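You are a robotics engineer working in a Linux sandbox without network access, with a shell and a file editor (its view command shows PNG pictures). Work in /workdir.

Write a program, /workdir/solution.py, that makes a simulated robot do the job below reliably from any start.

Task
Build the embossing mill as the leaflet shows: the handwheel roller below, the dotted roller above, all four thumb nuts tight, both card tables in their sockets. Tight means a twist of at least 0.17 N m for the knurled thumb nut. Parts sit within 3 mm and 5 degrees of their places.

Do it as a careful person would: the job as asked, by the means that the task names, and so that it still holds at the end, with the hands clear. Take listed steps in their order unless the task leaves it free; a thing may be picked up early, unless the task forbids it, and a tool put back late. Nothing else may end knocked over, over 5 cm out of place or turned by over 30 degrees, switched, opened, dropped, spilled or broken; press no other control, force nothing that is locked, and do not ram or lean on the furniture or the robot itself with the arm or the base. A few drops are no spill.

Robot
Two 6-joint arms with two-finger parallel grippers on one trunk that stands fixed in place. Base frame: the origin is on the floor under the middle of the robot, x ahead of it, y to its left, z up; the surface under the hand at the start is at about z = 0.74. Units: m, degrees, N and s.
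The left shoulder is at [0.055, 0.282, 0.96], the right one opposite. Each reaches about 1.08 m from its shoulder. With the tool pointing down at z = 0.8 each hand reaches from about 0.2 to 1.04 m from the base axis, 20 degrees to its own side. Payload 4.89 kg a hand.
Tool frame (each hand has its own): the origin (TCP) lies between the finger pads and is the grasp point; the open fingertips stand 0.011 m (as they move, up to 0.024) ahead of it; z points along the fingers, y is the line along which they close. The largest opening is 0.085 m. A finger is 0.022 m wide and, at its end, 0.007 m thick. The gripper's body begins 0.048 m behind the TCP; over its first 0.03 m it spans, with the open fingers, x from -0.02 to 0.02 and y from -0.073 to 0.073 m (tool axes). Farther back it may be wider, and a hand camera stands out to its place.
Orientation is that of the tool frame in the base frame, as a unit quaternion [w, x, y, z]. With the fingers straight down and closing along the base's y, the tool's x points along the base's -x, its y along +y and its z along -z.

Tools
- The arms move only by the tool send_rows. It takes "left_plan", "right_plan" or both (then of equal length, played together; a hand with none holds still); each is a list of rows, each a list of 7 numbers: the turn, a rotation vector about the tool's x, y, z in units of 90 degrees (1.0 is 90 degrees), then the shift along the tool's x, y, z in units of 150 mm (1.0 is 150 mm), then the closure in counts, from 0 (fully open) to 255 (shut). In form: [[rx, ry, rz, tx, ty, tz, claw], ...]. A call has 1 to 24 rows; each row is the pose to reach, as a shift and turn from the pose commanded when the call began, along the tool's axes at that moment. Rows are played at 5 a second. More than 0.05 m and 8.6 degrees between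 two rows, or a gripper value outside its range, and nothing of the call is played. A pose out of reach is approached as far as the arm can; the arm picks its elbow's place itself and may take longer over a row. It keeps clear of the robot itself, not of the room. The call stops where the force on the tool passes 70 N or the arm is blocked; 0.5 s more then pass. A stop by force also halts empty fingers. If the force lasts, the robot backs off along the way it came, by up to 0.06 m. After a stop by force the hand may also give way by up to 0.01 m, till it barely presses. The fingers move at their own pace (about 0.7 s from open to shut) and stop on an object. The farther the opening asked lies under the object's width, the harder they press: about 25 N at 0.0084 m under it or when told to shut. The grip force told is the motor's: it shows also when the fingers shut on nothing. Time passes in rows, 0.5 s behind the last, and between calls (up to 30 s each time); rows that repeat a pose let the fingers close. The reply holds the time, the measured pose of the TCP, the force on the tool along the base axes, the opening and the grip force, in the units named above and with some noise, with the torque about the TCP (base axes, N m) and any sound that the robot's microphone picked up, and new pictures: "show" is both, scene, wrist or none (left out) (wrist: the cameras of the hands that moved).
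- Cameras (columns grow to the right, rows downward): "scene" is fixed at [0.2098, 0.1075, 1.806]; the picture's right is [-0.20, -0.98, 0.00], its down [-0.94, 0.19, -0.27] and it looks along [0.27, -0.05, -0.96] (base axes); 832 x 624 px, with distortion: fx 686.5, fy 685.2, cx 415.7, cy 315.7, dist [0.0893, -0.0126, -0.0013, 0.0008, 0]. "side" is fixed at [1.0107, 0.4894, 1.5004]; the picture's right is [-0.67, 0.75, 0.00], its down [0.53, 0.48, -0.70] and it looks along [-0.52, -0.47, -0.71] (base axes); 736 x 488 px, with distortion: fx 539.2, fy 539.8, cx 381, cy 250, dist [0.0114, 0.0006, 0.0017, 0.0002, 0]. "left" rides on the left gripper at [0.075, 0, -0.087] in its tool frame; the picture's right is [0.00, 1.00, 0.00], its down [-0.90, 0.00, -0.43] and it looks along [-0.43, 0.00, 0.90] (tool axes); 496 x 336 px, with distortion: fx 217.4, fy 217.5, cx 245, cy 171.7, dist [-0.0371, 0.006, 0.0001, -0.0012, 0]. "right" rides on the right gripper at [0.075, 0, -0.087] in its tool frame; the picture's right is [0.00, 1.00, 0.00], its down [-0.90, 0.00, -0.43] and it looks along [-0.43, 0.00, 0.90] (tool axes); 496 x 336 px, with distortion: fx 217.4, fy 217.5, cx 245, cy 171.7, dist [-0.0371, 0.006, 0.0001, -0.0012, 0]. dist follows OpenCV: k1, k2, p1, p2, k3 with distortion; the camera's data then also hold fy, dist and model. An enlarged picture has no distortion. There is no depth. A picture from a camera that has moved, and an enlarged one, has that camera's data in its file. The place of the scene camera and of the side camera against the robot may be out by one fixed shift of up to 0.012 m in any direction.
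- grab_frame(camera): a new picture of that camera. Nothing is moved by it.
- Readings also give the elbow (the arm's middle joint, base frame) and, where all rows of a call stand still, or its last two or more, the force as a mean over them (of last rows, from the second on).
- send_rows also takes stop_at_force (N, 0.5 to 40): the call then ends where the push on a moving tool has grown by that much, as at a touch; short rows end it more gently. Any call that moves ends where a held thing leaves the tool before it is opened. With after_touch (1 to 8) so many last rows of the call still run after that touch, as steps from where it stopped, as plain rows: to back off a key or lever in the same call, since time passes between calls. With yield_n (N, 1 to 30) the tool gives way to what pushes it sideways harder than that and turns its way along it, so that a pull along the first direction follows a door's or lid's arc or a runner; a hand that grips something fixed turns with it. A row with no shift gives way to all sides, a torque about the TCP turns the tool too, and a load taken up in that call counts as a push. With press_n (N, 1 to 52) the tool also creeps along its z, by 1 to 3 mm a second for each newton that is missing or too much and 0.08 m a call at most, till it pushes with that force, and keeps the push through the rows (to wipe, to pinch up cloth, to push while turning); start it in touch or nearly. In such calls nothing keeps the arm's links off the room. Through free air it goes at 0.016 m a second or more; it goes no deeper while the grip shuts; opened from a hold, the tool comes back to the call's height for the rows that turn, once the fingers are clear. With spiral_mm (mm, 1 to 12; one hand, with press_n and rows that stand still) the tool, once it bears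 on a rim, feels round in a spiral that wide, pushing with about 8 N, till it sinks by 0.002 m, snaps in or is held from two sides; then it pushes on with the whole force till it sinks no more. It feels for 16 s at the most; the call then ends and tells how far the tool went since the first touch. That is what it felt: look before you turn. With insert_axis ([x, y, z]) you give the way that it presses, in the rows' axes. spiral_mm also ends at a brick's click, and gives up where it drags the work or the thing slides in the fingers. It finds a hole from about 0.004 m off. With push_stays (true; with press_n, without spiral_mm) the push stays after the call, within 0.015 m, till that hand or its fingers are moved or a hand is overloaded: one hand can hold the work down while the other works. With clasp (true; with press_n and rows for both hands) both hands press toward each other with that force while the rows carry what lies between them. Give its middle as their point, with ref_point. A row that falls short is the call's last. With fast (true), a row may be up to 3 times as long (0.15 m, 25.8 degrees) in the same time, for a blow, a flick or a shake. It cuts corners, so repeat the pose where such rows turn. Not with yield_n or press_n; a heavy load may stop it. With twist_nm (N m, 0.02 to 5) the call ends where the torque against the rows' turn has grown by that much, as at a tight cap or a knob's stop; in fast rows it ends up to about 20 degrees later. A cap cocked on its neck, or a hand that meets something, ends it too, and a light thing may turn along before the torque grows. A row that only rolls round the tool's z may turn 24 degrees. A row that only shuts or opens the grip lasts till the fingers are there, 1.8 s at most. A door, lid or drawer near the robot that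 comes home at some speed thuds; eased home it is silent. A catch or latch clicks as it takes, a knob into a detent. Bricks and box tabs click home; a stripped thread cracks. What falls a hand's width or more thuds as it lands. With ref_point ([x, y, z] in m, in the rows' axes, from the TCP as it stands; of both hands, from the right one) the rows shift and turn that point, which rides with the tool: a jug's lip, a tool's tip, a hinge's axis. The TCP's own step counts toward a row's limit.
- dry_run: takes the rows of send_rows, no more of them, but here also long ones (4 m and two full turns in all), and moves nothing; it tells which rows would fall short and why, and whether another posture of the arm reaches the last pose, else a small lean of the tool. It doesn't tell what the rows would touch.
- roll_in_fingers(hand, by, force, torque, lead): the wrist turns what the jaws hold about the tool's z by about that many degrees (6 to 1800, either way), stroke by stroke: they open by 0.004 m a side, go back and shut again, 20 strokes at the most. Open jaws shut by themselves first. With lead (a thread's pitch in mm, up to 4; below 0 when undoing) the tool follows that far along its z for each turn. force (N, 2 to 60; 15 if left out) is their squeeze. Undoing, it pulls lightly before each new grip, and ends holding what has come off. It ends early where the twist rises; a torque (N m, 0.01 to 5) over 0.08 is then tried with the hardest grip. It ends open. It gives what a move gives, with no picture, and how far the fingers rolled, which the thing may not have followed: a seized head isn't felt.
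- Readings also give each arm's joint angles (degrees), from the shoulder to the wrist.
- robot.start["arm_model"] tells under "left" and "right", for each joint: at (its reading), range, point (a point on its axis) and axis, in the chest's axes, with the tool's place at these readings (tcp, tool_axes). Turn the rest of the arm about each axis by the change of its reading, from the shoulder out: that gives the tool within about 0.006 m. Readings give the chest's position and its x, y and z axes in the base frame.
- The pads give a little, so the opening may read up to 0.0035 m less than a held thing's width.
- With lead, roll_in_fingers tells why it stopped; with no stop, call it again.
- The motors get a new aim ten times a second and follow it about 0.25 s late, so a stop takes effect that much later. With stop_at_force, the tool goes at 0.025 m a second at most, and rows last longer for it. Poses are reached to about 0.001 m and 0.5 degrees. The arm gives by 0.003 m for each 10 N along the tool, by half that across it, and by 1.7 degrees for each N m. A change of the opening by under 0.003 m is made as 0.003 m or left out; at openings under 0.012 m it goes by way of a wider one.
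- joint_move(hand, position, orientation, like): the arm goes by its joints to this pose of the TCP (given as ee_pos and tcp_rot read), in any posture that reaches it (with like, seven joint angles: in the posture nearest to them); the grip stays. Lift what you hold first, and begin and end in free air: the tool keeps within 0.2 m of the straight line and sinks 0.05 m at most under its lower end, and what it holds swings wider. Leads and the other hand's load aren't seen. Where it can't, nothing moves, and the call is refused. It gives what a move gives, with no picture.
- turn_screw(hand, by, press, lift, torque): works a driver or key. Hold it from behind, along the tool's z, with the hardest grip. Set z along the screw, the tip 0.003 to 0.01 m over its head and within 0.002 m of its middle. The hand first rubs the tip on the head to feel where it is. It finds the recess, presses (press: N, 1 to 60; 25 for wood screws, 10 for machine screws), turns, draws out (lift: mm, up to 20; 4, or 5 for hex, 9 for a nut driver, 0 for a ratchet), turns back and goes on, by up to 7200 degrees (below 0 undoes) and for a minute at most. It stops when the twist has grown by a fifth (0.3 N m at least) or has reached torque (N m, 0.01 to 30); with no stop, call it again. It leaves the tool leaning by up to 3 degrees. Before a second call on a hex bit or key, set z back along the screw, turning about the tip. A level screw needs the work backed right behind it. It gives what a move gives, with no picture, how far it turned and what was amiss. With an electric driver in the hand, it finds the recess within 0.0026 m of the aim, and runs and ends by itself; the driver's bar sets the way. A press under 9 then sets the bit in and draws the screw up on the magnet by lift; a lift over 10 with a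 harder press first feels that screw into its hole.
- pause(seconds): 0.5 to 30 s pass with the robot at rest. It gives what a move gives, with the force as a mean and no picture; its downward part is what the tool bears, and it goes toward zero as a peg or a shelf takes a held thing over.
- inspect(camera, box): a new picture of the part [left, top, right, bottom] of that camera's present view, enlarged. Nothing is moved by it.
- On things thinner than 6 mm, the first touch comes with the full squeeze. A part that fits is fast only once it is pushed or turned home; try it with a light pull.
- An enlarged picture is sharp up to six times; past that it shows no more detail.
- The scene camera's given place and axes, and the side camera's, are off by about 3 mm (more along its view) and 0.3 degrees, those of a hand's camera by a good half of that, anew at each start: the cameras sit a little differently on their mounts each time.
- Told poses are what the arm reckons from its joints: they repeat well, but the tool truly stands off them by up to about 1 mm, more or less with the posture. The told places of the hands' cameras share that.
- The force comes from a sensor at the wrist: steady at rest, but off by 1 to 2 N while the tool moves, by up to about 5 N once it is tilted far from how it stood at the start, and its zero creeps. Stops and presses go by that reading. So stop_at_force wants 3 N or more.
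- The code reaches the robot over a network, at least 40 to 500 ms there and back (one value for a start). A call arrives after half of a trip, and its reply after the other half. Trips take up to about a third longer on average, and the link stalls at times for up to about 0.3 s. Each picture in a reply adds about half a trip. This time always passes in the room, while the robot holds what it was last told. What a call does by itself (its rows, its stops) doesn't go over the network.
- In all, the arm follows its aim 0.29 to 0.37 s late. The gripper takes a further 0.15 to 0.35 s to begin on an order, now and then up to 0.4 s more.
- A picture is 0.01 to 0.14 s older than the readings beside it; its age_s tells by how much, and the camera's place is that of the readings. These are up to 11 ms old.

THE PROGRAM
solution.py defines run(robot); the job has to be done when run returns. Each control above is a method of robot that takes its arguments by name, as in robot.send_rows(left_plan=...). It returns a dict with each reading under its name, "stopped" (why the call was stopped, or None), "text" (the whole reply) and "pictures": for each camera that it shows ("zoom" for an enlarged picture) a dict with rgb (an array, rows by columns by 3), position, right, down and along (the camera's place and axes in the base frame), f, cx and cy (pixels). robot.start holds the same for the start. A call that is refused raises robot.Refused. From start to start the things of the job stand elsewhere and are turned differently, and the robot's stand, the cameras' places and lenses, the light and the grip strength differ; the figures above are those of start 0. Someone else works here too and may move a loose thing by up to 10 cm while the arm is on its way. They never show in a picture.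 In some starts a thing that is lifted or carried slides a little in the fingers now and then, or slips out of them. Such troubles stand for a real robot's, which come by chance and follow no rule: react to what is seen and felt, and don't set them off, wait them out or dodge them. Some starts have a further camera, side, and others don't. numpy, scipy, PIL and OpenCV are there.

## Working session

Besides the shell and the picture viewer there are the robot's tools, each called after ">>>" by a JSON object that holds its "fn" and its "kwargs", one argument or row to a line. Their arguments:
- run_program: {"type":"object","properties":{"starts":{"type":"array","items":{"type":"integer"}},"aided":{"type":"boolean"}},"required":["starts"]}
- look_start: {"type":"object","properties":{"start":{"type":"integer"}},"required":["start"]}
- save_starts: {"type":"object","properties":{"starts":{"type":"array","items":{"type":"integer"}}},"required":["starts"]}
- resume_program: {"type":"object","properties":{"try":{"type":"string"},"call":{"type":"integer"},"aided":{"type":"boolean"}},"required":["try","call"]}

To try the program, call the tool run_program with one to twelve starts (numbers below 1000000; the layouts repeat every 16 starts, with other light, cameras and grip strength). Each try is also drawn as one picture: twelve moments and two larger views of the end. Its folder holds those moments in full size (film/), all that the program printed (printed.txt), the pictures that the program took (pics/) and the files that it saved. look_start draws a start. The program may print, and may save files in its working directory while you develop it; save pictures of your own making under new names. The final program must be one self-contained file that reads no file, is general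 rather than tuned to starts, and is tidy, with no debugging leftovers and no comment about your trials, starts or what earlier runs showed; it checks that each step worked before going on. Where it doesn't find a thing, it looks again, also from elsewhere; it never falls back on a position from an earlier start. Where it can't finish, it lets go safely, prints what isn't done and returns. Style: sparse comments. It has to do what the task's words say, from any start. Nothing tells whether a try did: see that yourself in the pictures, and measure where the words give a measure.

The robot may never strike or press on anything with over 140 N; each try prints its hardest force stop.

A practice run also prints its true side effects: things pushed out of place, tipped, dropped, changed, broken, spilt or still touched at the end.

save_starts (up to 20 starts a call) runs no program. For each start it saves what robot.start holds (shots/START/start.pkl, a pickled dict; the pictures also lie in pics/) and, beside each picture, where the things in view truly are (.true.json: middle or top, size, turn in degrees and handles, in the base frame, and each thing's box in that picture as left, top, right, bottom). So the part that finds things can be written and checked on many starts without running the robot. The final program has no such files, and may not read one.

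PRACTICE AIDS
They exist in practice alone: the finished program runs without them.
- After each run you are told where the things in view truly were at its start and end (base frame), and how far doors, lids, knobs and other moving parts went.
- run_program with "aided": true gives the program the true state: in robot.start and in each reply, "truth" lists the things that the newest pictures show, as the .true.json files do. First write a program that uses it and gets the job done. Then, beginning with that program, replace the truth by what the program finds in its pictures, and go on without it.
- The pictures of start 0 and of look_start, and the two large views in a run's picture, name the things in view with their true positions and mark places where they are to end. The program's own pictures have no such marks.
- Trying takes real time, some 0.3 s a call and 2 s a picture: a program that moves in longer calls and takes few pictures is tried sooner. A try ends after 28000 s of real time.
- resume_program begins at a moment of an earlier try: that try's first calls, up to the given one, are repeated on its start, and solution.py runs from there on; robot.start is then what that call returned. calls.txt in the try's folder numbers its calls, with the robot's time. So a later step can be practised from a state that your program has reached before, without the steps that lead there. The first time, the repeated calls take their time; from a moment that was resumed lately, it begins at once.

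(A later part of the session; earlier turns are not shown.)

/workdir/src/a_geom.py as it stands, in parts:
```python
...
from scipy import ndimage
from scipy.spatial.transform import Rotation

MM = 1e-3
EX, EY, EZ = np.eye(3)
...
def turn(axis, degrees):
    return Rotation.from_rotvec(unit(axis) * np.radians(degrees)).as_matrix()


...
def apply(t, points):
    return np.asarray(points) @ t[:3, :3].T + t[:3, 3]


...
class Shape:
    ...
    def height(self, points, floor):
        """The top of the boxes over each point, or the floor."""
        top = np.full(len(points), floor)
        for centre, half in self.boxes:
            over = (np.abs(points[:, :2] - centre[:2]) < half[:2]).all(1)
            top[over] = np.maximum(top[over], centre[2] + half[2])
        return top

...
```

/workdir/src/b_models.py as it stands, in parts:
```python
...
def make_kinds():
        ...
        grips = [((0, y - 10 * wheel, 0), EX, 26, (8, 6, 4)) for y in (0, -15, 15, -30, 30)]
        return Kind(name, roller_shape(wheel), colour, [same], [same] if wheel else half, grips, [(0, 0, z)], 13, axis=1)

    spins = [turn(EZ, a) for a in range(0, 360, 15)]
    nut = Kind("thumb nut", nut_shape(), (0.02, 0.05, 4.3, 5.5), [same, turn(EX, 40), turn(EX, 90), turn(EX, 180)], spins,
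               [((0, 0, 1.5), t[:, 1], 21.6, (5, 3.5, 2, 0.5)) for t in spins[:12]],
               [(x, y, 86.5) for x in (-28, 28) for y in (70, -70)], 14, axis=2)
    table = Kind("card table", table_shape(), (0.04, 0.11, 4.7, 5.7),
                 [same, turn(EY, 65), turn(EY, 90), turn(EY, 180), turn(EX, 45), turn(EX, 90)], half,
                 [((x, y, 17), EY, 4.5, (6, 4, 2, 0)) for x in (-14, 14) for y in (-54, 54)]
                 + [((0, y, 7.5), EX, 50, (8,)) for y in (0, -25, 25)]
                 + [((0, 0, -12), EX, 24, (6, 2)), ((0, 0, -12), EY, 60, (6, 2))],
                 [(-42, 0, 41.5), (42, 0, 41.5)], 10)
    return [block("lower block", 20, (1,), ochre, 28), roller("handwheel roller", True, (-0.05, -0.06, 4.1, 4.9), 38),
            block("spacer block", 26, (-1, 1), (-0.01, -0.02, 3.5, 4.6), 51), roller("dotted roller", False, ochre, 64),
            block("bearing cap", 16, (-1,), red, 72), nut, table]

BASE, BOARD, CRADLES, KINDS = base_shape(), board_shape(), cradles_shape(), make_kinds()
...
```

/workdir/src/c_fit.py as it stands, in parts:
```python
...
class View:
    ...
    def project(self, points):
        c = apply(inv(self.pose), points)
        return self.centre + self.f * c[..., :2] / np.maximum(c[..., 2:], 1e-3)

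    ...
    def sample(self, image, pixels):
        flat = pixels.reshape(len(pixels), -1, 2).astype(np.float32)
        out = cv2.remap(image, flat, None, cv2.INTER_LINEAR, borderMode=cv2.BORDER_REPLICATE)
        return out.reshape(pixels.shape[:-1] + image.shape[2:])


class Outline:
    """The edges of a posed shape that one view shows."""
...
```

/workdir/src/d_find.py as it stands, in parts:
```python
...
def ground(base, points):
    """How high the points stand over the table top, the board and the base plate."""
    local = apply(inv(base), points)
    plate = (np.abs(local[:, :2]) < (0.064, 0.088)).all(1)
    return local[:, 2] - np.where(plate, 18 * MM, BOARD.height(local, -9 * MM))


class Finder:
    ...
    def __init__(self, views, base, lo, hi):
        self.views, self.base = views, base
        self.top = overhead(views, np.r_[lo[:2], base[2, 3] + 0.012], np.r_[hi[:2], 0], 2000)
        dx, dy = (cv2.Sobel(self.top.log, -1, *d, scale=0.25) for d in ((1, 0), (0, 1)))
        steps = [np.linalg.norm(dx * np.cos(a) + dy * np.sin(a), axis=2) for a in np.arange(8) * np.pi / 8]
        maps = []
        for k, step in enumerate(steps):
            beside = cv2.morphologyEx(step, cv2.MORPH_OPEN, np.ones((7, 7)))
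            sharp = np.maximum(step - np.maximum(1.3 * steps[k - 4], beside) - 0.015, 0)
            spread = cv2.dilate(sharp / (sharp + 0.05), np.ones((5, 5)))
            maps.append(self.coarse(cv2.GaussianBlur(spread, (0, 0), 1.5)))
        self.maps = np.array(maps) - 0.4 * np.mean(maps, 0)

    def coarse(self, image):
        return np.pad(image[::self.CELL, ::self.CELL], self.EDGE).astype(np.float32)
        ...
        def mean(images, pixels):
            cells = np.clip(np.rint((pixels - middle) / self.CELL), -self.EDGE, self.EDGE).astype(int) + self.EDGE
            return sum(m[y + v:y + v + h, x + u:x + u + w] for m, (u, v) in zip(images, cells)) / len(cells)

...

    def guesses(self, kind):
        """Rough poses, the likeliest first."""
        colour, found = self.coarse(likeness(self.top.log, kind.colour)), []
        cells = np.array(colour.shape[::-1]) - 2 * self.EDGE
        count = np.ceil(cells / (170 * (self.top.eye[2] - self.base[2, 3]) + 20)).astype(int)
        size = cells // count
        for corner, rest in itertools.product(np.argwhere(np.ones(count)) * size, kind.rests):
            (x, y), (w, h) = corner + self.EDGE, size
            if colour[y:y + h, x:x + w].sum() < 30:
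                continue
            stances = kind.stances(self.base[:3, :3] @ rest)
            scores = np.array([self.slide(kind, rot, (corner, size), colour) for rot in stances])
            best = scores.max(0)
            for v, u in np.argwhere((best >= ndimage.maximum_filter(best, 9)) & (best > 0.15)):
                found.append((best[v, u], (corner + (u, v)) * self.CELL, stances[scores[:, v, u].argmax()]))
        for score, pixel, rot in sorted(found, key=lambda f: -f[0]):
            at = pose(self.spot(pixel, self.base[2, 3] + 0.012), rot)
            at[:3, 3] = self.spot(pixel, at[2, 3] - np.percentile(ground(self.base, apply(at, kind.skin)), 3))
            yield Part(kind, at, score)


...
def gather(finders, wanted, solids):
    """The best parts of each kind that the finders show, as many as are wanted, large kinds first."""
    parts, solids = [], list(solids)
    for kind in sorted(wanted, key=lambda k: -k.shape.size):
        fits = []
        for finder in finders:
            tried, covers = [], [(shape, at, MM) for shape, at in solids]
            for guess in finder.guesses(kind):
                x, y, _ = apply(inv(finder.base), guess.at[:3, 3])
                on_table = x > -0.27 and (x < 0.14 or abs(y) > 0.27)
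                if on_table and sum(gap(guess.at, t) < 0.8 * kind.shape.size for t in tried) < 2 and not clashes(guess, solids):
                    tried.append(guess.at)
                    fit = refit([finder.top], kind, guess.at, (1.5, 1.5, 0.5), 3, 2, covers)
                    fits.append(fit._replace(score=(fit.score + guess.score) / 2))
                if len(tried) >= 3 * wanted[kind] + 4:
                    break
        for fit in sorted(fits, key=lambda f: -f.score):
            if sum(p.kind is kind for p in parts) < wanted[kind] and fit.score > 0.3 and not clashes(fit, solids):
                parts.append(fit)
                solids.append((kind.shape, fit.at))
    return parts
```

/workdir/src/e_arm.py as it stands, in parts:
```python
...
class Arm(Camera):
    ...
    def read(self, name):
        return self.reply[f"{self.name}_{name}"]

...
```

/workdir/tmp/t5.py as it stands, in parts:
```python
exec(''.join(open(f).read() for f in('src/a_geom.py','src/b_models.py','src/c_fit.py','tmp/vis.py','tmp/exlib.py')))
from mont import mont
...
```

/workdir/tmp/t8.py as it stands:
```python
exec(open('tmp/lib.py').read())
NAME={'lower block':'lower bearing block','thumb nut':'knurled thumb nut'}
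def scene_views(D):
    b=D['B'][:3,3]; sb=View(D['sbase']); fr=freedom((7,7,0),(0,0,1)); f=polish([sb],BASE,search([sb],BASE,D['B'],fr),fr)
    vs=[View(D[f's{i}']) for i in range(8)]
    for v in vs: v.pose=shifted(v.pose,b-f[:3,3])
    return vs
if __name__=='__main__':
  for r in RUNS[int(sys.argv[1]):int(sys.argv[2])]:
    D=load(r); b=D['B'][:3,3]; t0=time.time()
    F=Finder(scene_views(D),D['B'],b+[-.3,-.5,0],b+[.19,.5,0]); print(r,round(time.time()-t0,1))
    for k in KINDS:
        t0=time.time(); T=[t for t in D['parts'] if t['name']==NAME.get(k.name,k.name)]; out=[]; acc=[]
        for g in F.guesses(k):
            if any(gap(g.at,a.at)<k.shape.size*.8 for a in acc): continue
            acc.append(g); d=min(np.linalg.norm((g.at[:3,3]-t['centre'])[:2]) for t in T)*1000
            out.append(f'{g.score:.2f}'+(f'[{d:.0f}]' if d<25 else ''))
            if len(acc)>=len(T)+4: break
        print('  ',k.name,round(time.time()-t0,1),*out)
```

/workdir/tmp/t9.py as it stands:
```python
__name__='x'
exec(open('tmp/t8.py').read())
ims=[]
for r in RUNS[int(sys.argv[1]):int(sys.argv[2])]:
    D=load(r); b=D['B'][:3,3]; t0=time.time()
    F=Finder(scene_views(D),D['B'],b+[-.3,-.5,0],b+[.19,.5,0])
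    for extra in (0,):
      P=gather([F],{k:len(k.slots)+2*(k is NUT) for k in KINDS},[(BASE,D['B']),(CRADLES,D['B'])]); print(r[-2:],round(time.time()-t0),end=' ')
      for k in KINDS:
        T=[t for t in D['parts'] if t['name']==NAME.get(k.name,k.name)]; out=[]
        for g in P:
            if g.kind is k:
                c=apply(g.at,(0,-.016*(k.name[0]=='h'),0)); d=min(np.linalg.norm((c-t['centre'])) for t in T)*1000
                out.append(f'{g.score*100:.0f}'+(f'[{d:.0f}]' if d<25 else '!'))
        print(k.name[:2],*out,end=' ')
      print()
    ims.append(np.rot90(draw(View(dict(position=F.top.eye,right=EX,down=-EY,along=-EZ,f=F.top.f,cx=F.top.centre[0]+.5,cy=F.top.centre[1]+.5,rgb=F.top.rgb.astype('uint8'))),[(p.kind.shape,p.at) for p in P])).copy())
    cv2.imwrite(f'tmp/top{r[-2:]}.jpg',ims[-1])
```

View /workdir/tmp/a.jpg

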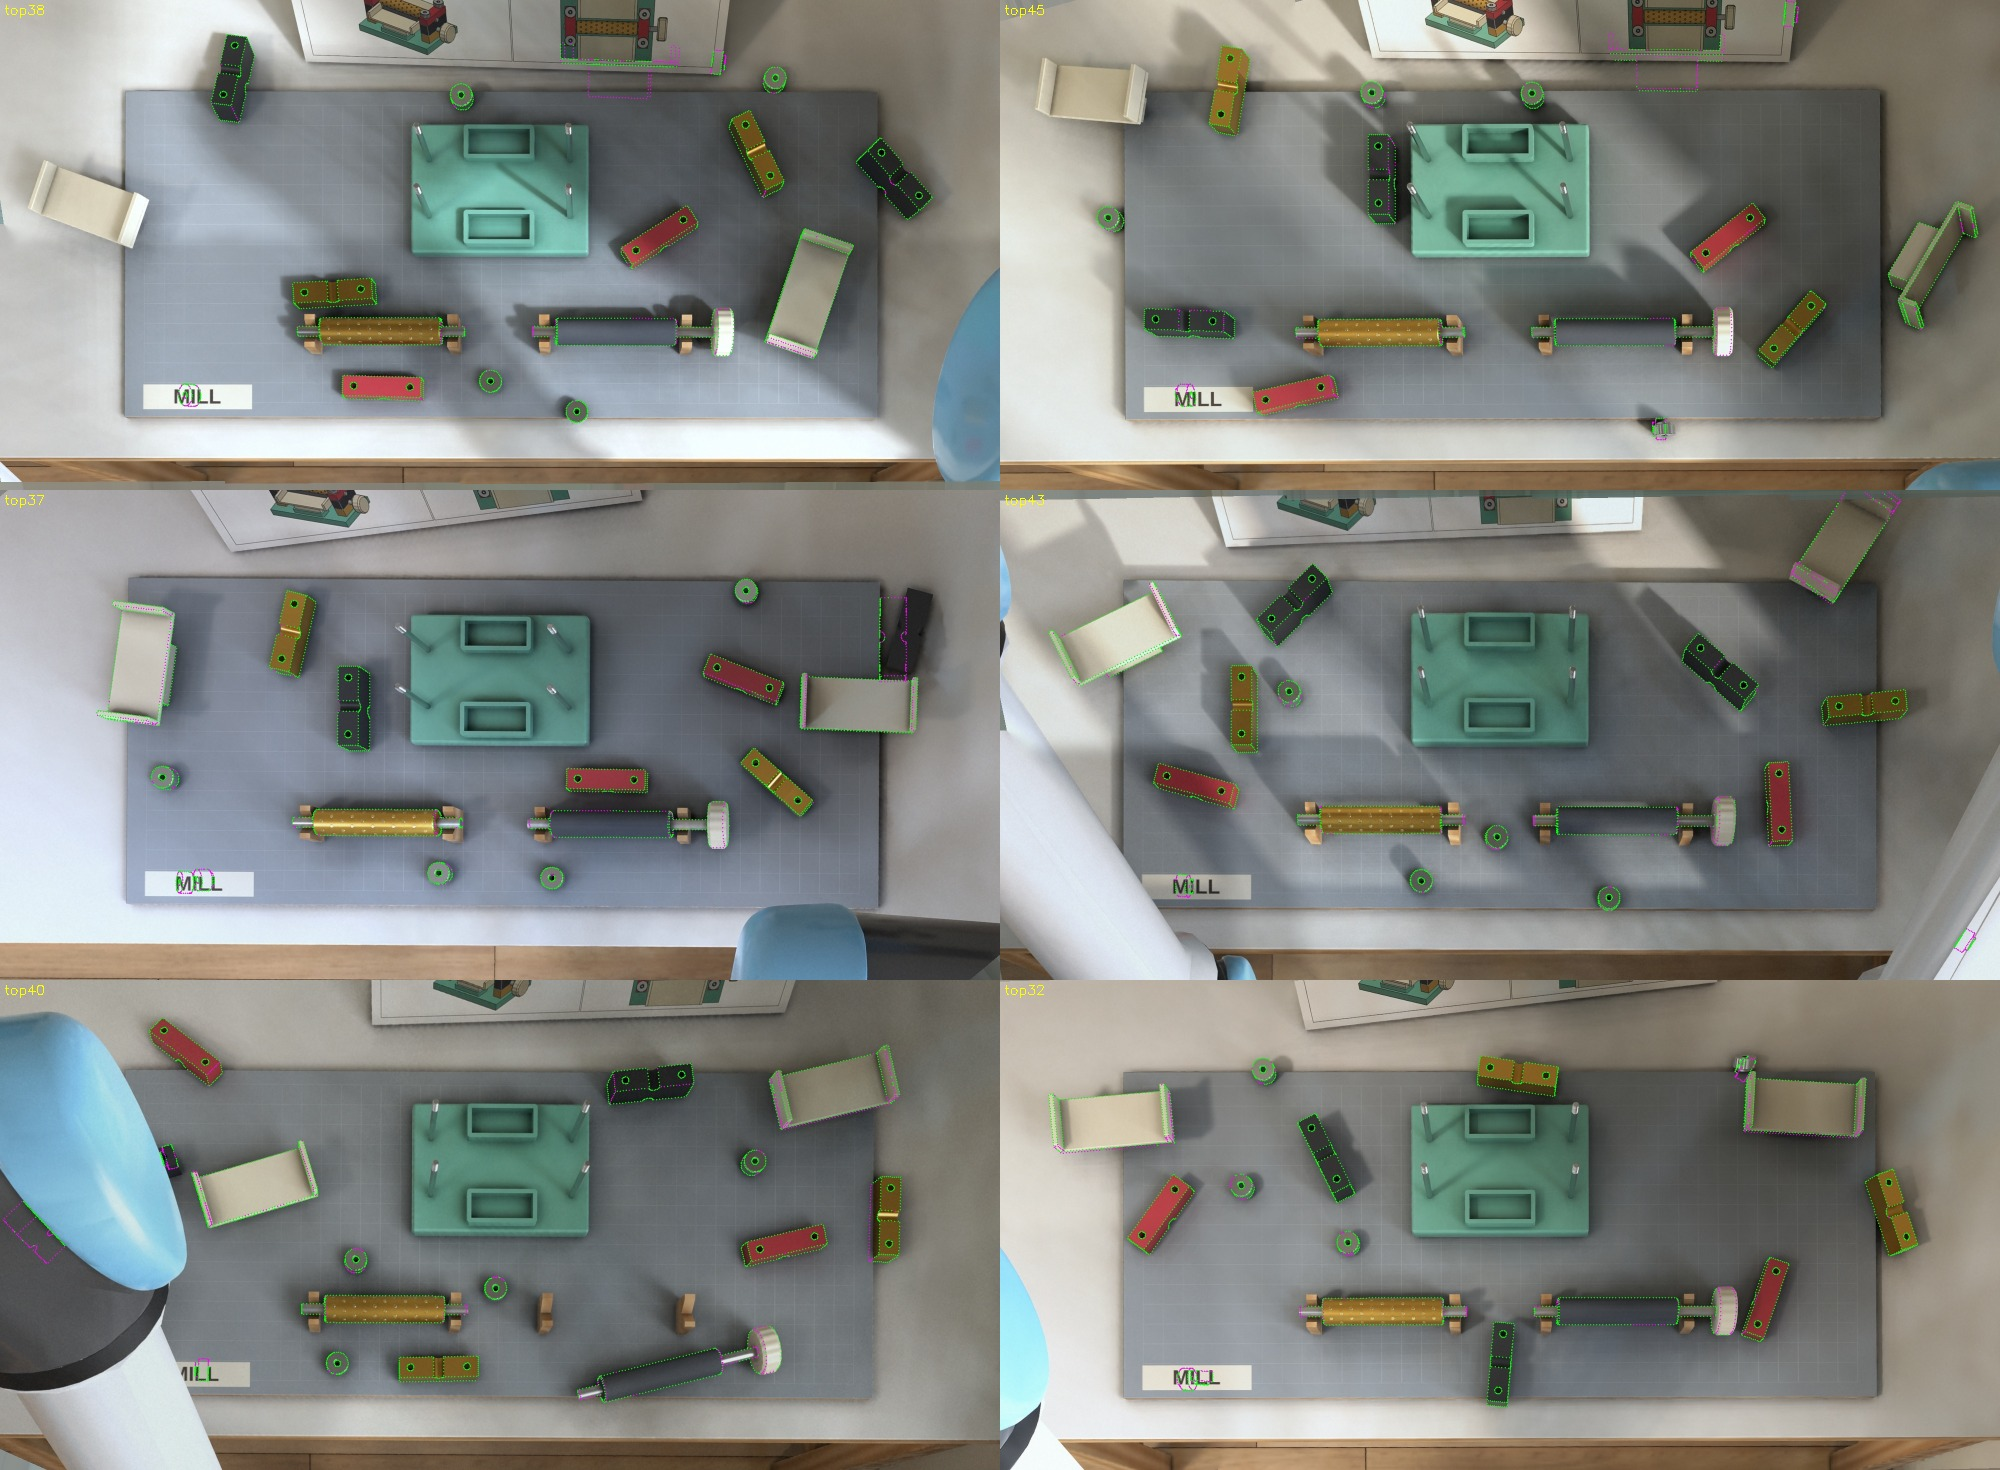

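```bash
cd /workdir && python3 - <<'E'
s=open('src/b_models.py').read()
s=s.replace("[same, turn(EY, 65), turn(EY, 90), turn(EY, 180), turn(EX, 45), turn(EX, 90)], half,","[same] + [turn(EX, a) for a in (13, 45, 90)] + [turn(EY, a) for a in (20, 65, 90, 180)], half,")
open('src/b_models.py','w').write(s)
s=open('src/d_find.py').read()
s=s.replace("np.where(plate, 18 * MM, BOARD.height(local, -9 * MM))","np.where(plate, 18 * MM, CRADLES.height(local, BOARD.height(local, -9 * MM)))")
s=s.replace("over the table top, the board and the base plate","over the table top, the board, its cradles and the base plate")
s=s.replace("np.percentile(ground(self.base, apply(at, kind.skin)), 3))","np.percentile(ground(self.base, apply(at, kind.skin)), 2))")
s=s.replace('''    def guesses(self, kind):''','''    def clutter(self, part):
        """Contrast within the part's silhouette that none of its edges explains."""
        inside = self.top.project(apply(part.at, part.kind.skin))
        edges = Outline(self.top, part.kind.shape, part.at, clip=False).pixels
        inside = inside[cdist(inside, edges).min(1) > 5]
        return self.top.sample(self.busy, inside[None]).sum() / (len(inside) + 1) if len(inside) else 0.0

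    def guesses(self, kind):''')
s=s.replace('''        self.maps = np.array(maps) - 0.4 * np.mean(maps, 0)
''','''        self.maps = np.array(maps) - 0.4 * np.mean(maps, 0)
        self.busy = cv2.dilate(np.clip(np.max(steps, 0) / 0.3 - 0.2, 0, 1).astype(np.float32), np.ones((3, 3)))
''')
s=s.replace("(fit.score + guess.score) / 2)","(fit.score + guess.score - finder.clutter(fit)) / 2)")
open('src/d_find.py','w').write(s)
s=open('src/a_geom.py').read()
s=s.replace("from scipy.spatial.transform","from scipy.spatial.distance import cdist\nfrom scipy.spatial.transform")
s=s.replace("top = np.full(len(points), floor)","top = np.zeros(len(points)) + floor")
open('src/a_geom.py','w').write(s)
E
python3 tmp/t9.py 0 7 > tmp/o1 & python3 tmp/t9.py 7 14 > tmp/o2; wait; cat tmp/o1 tmp/o2
```

```text
32 16 lo 75[1] 67[2] ha 52[1] sp 75[1] 74[2] do 45[0] be 71[3] 67[1] th 64[1] 57[1] 57[1] 46! 40! 35! ca 60[2] 58[1] 
34 16 lo 71[3] 69[2] ha 53[7] sp 63[2] 63[3] do 34[2] be 70[3] 70[4] th 60[2] 58[1] 52[2] 51! 33! 31[3] ca 58[2] 56[3] 
19 16 lo 68[1] 65[3] ha 38[3] sp 65[1] 64[1] do 37[2] be 68[2] 64[2] th 72[2] 70[2] 66[3] 63[2] 49! 35! ca 66[2] 59[1] 
36 16 lo 64[1] 64[2] ha 52[3] sp 71[2] 68[1] do 46[1] be 69[1] 66[2] th 69[1] 66[2] 54! 54[1] 49[7] 36! ca 66[1] 63[2] 
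37 16 lo 69[1] 59[1] ha 47[2] sp 70[1] 48[2] do be 73[2] 63[2] th 66[3] 66[3] 63[2] 63! 55[2] 39! ca 66[2] 56[3] 
38 17 lo 66[1] 63[1] ha 56[1] sp 64[2] 59[1] do 41[4] be 72[1] 71[1] th 71[1] 64[11] 63[1] 60[2] 50! 43! ca 70[2] 60[3] 
39 16 lo 64[2] 60[4] ha 54[2] sp 68[2] 60[2] do 43[3] be 73[1] 69[4] th 60[4] 60[0] 59[5] 52[3] 49! 41! ca 65[4] 62[6] 
40 16 lo 67[1] 46[11] ha 43[5] sp 63[1] 44! do 45[2] be 69[1] 60[2] th 63[3] 60[3] 58[2] 56[2] 45! 45! ca 66[2] 54[2] 
25 16 lo 71[1] 61[1] ha 48[1] sp 64[1] 63[1] do 44[1] be 73[1] 67[1] th 62[5] 59[1] 59[10] 57[1] 55! 47! ca 59[1] 54[2] 
42 16 lo 65[2] 63[1] ha 55[1] sp 66[3] 62[2] do 40[2] be 72[3] 70[1] th 66[2] 60[1] 59[3] 53[2] 43! 40! ca 54[2] 35! 
43 17 lo 68[2] 65[2] ha 55[2] sp 70[2] 68[1] do 33[2] be 69[2] 67[3] th 62[4] 59[3] 56[2] 55[2] 54! 48! ca 57[4] 51[3] 
44 17 lo 74[1] 74[2] ha 53[2] sp 59[2] 58[2] do 42[2] be 73[1] 68[2] th 71[2] 68[2] 67[1] 60[2] 48! 38! ca 71[2] 57[2] 
45 17 lo 65[2] 64[2] ha 58[1] sp 63[3] 58[1] do 45[3] be 70[3] 66[2] th 63[2] 62[2] 62[7] 51! 48! 31! ca 65[3] 59[7] 
46 15 lo 65[2] 64[2] ha 50[2] sp 65[1] 65[2] do 49[1] be 72[3] 68[3] th 63[5] 60[1] 56[6] 55[2] 47! 45! ca 65[3] 54[2] 
```

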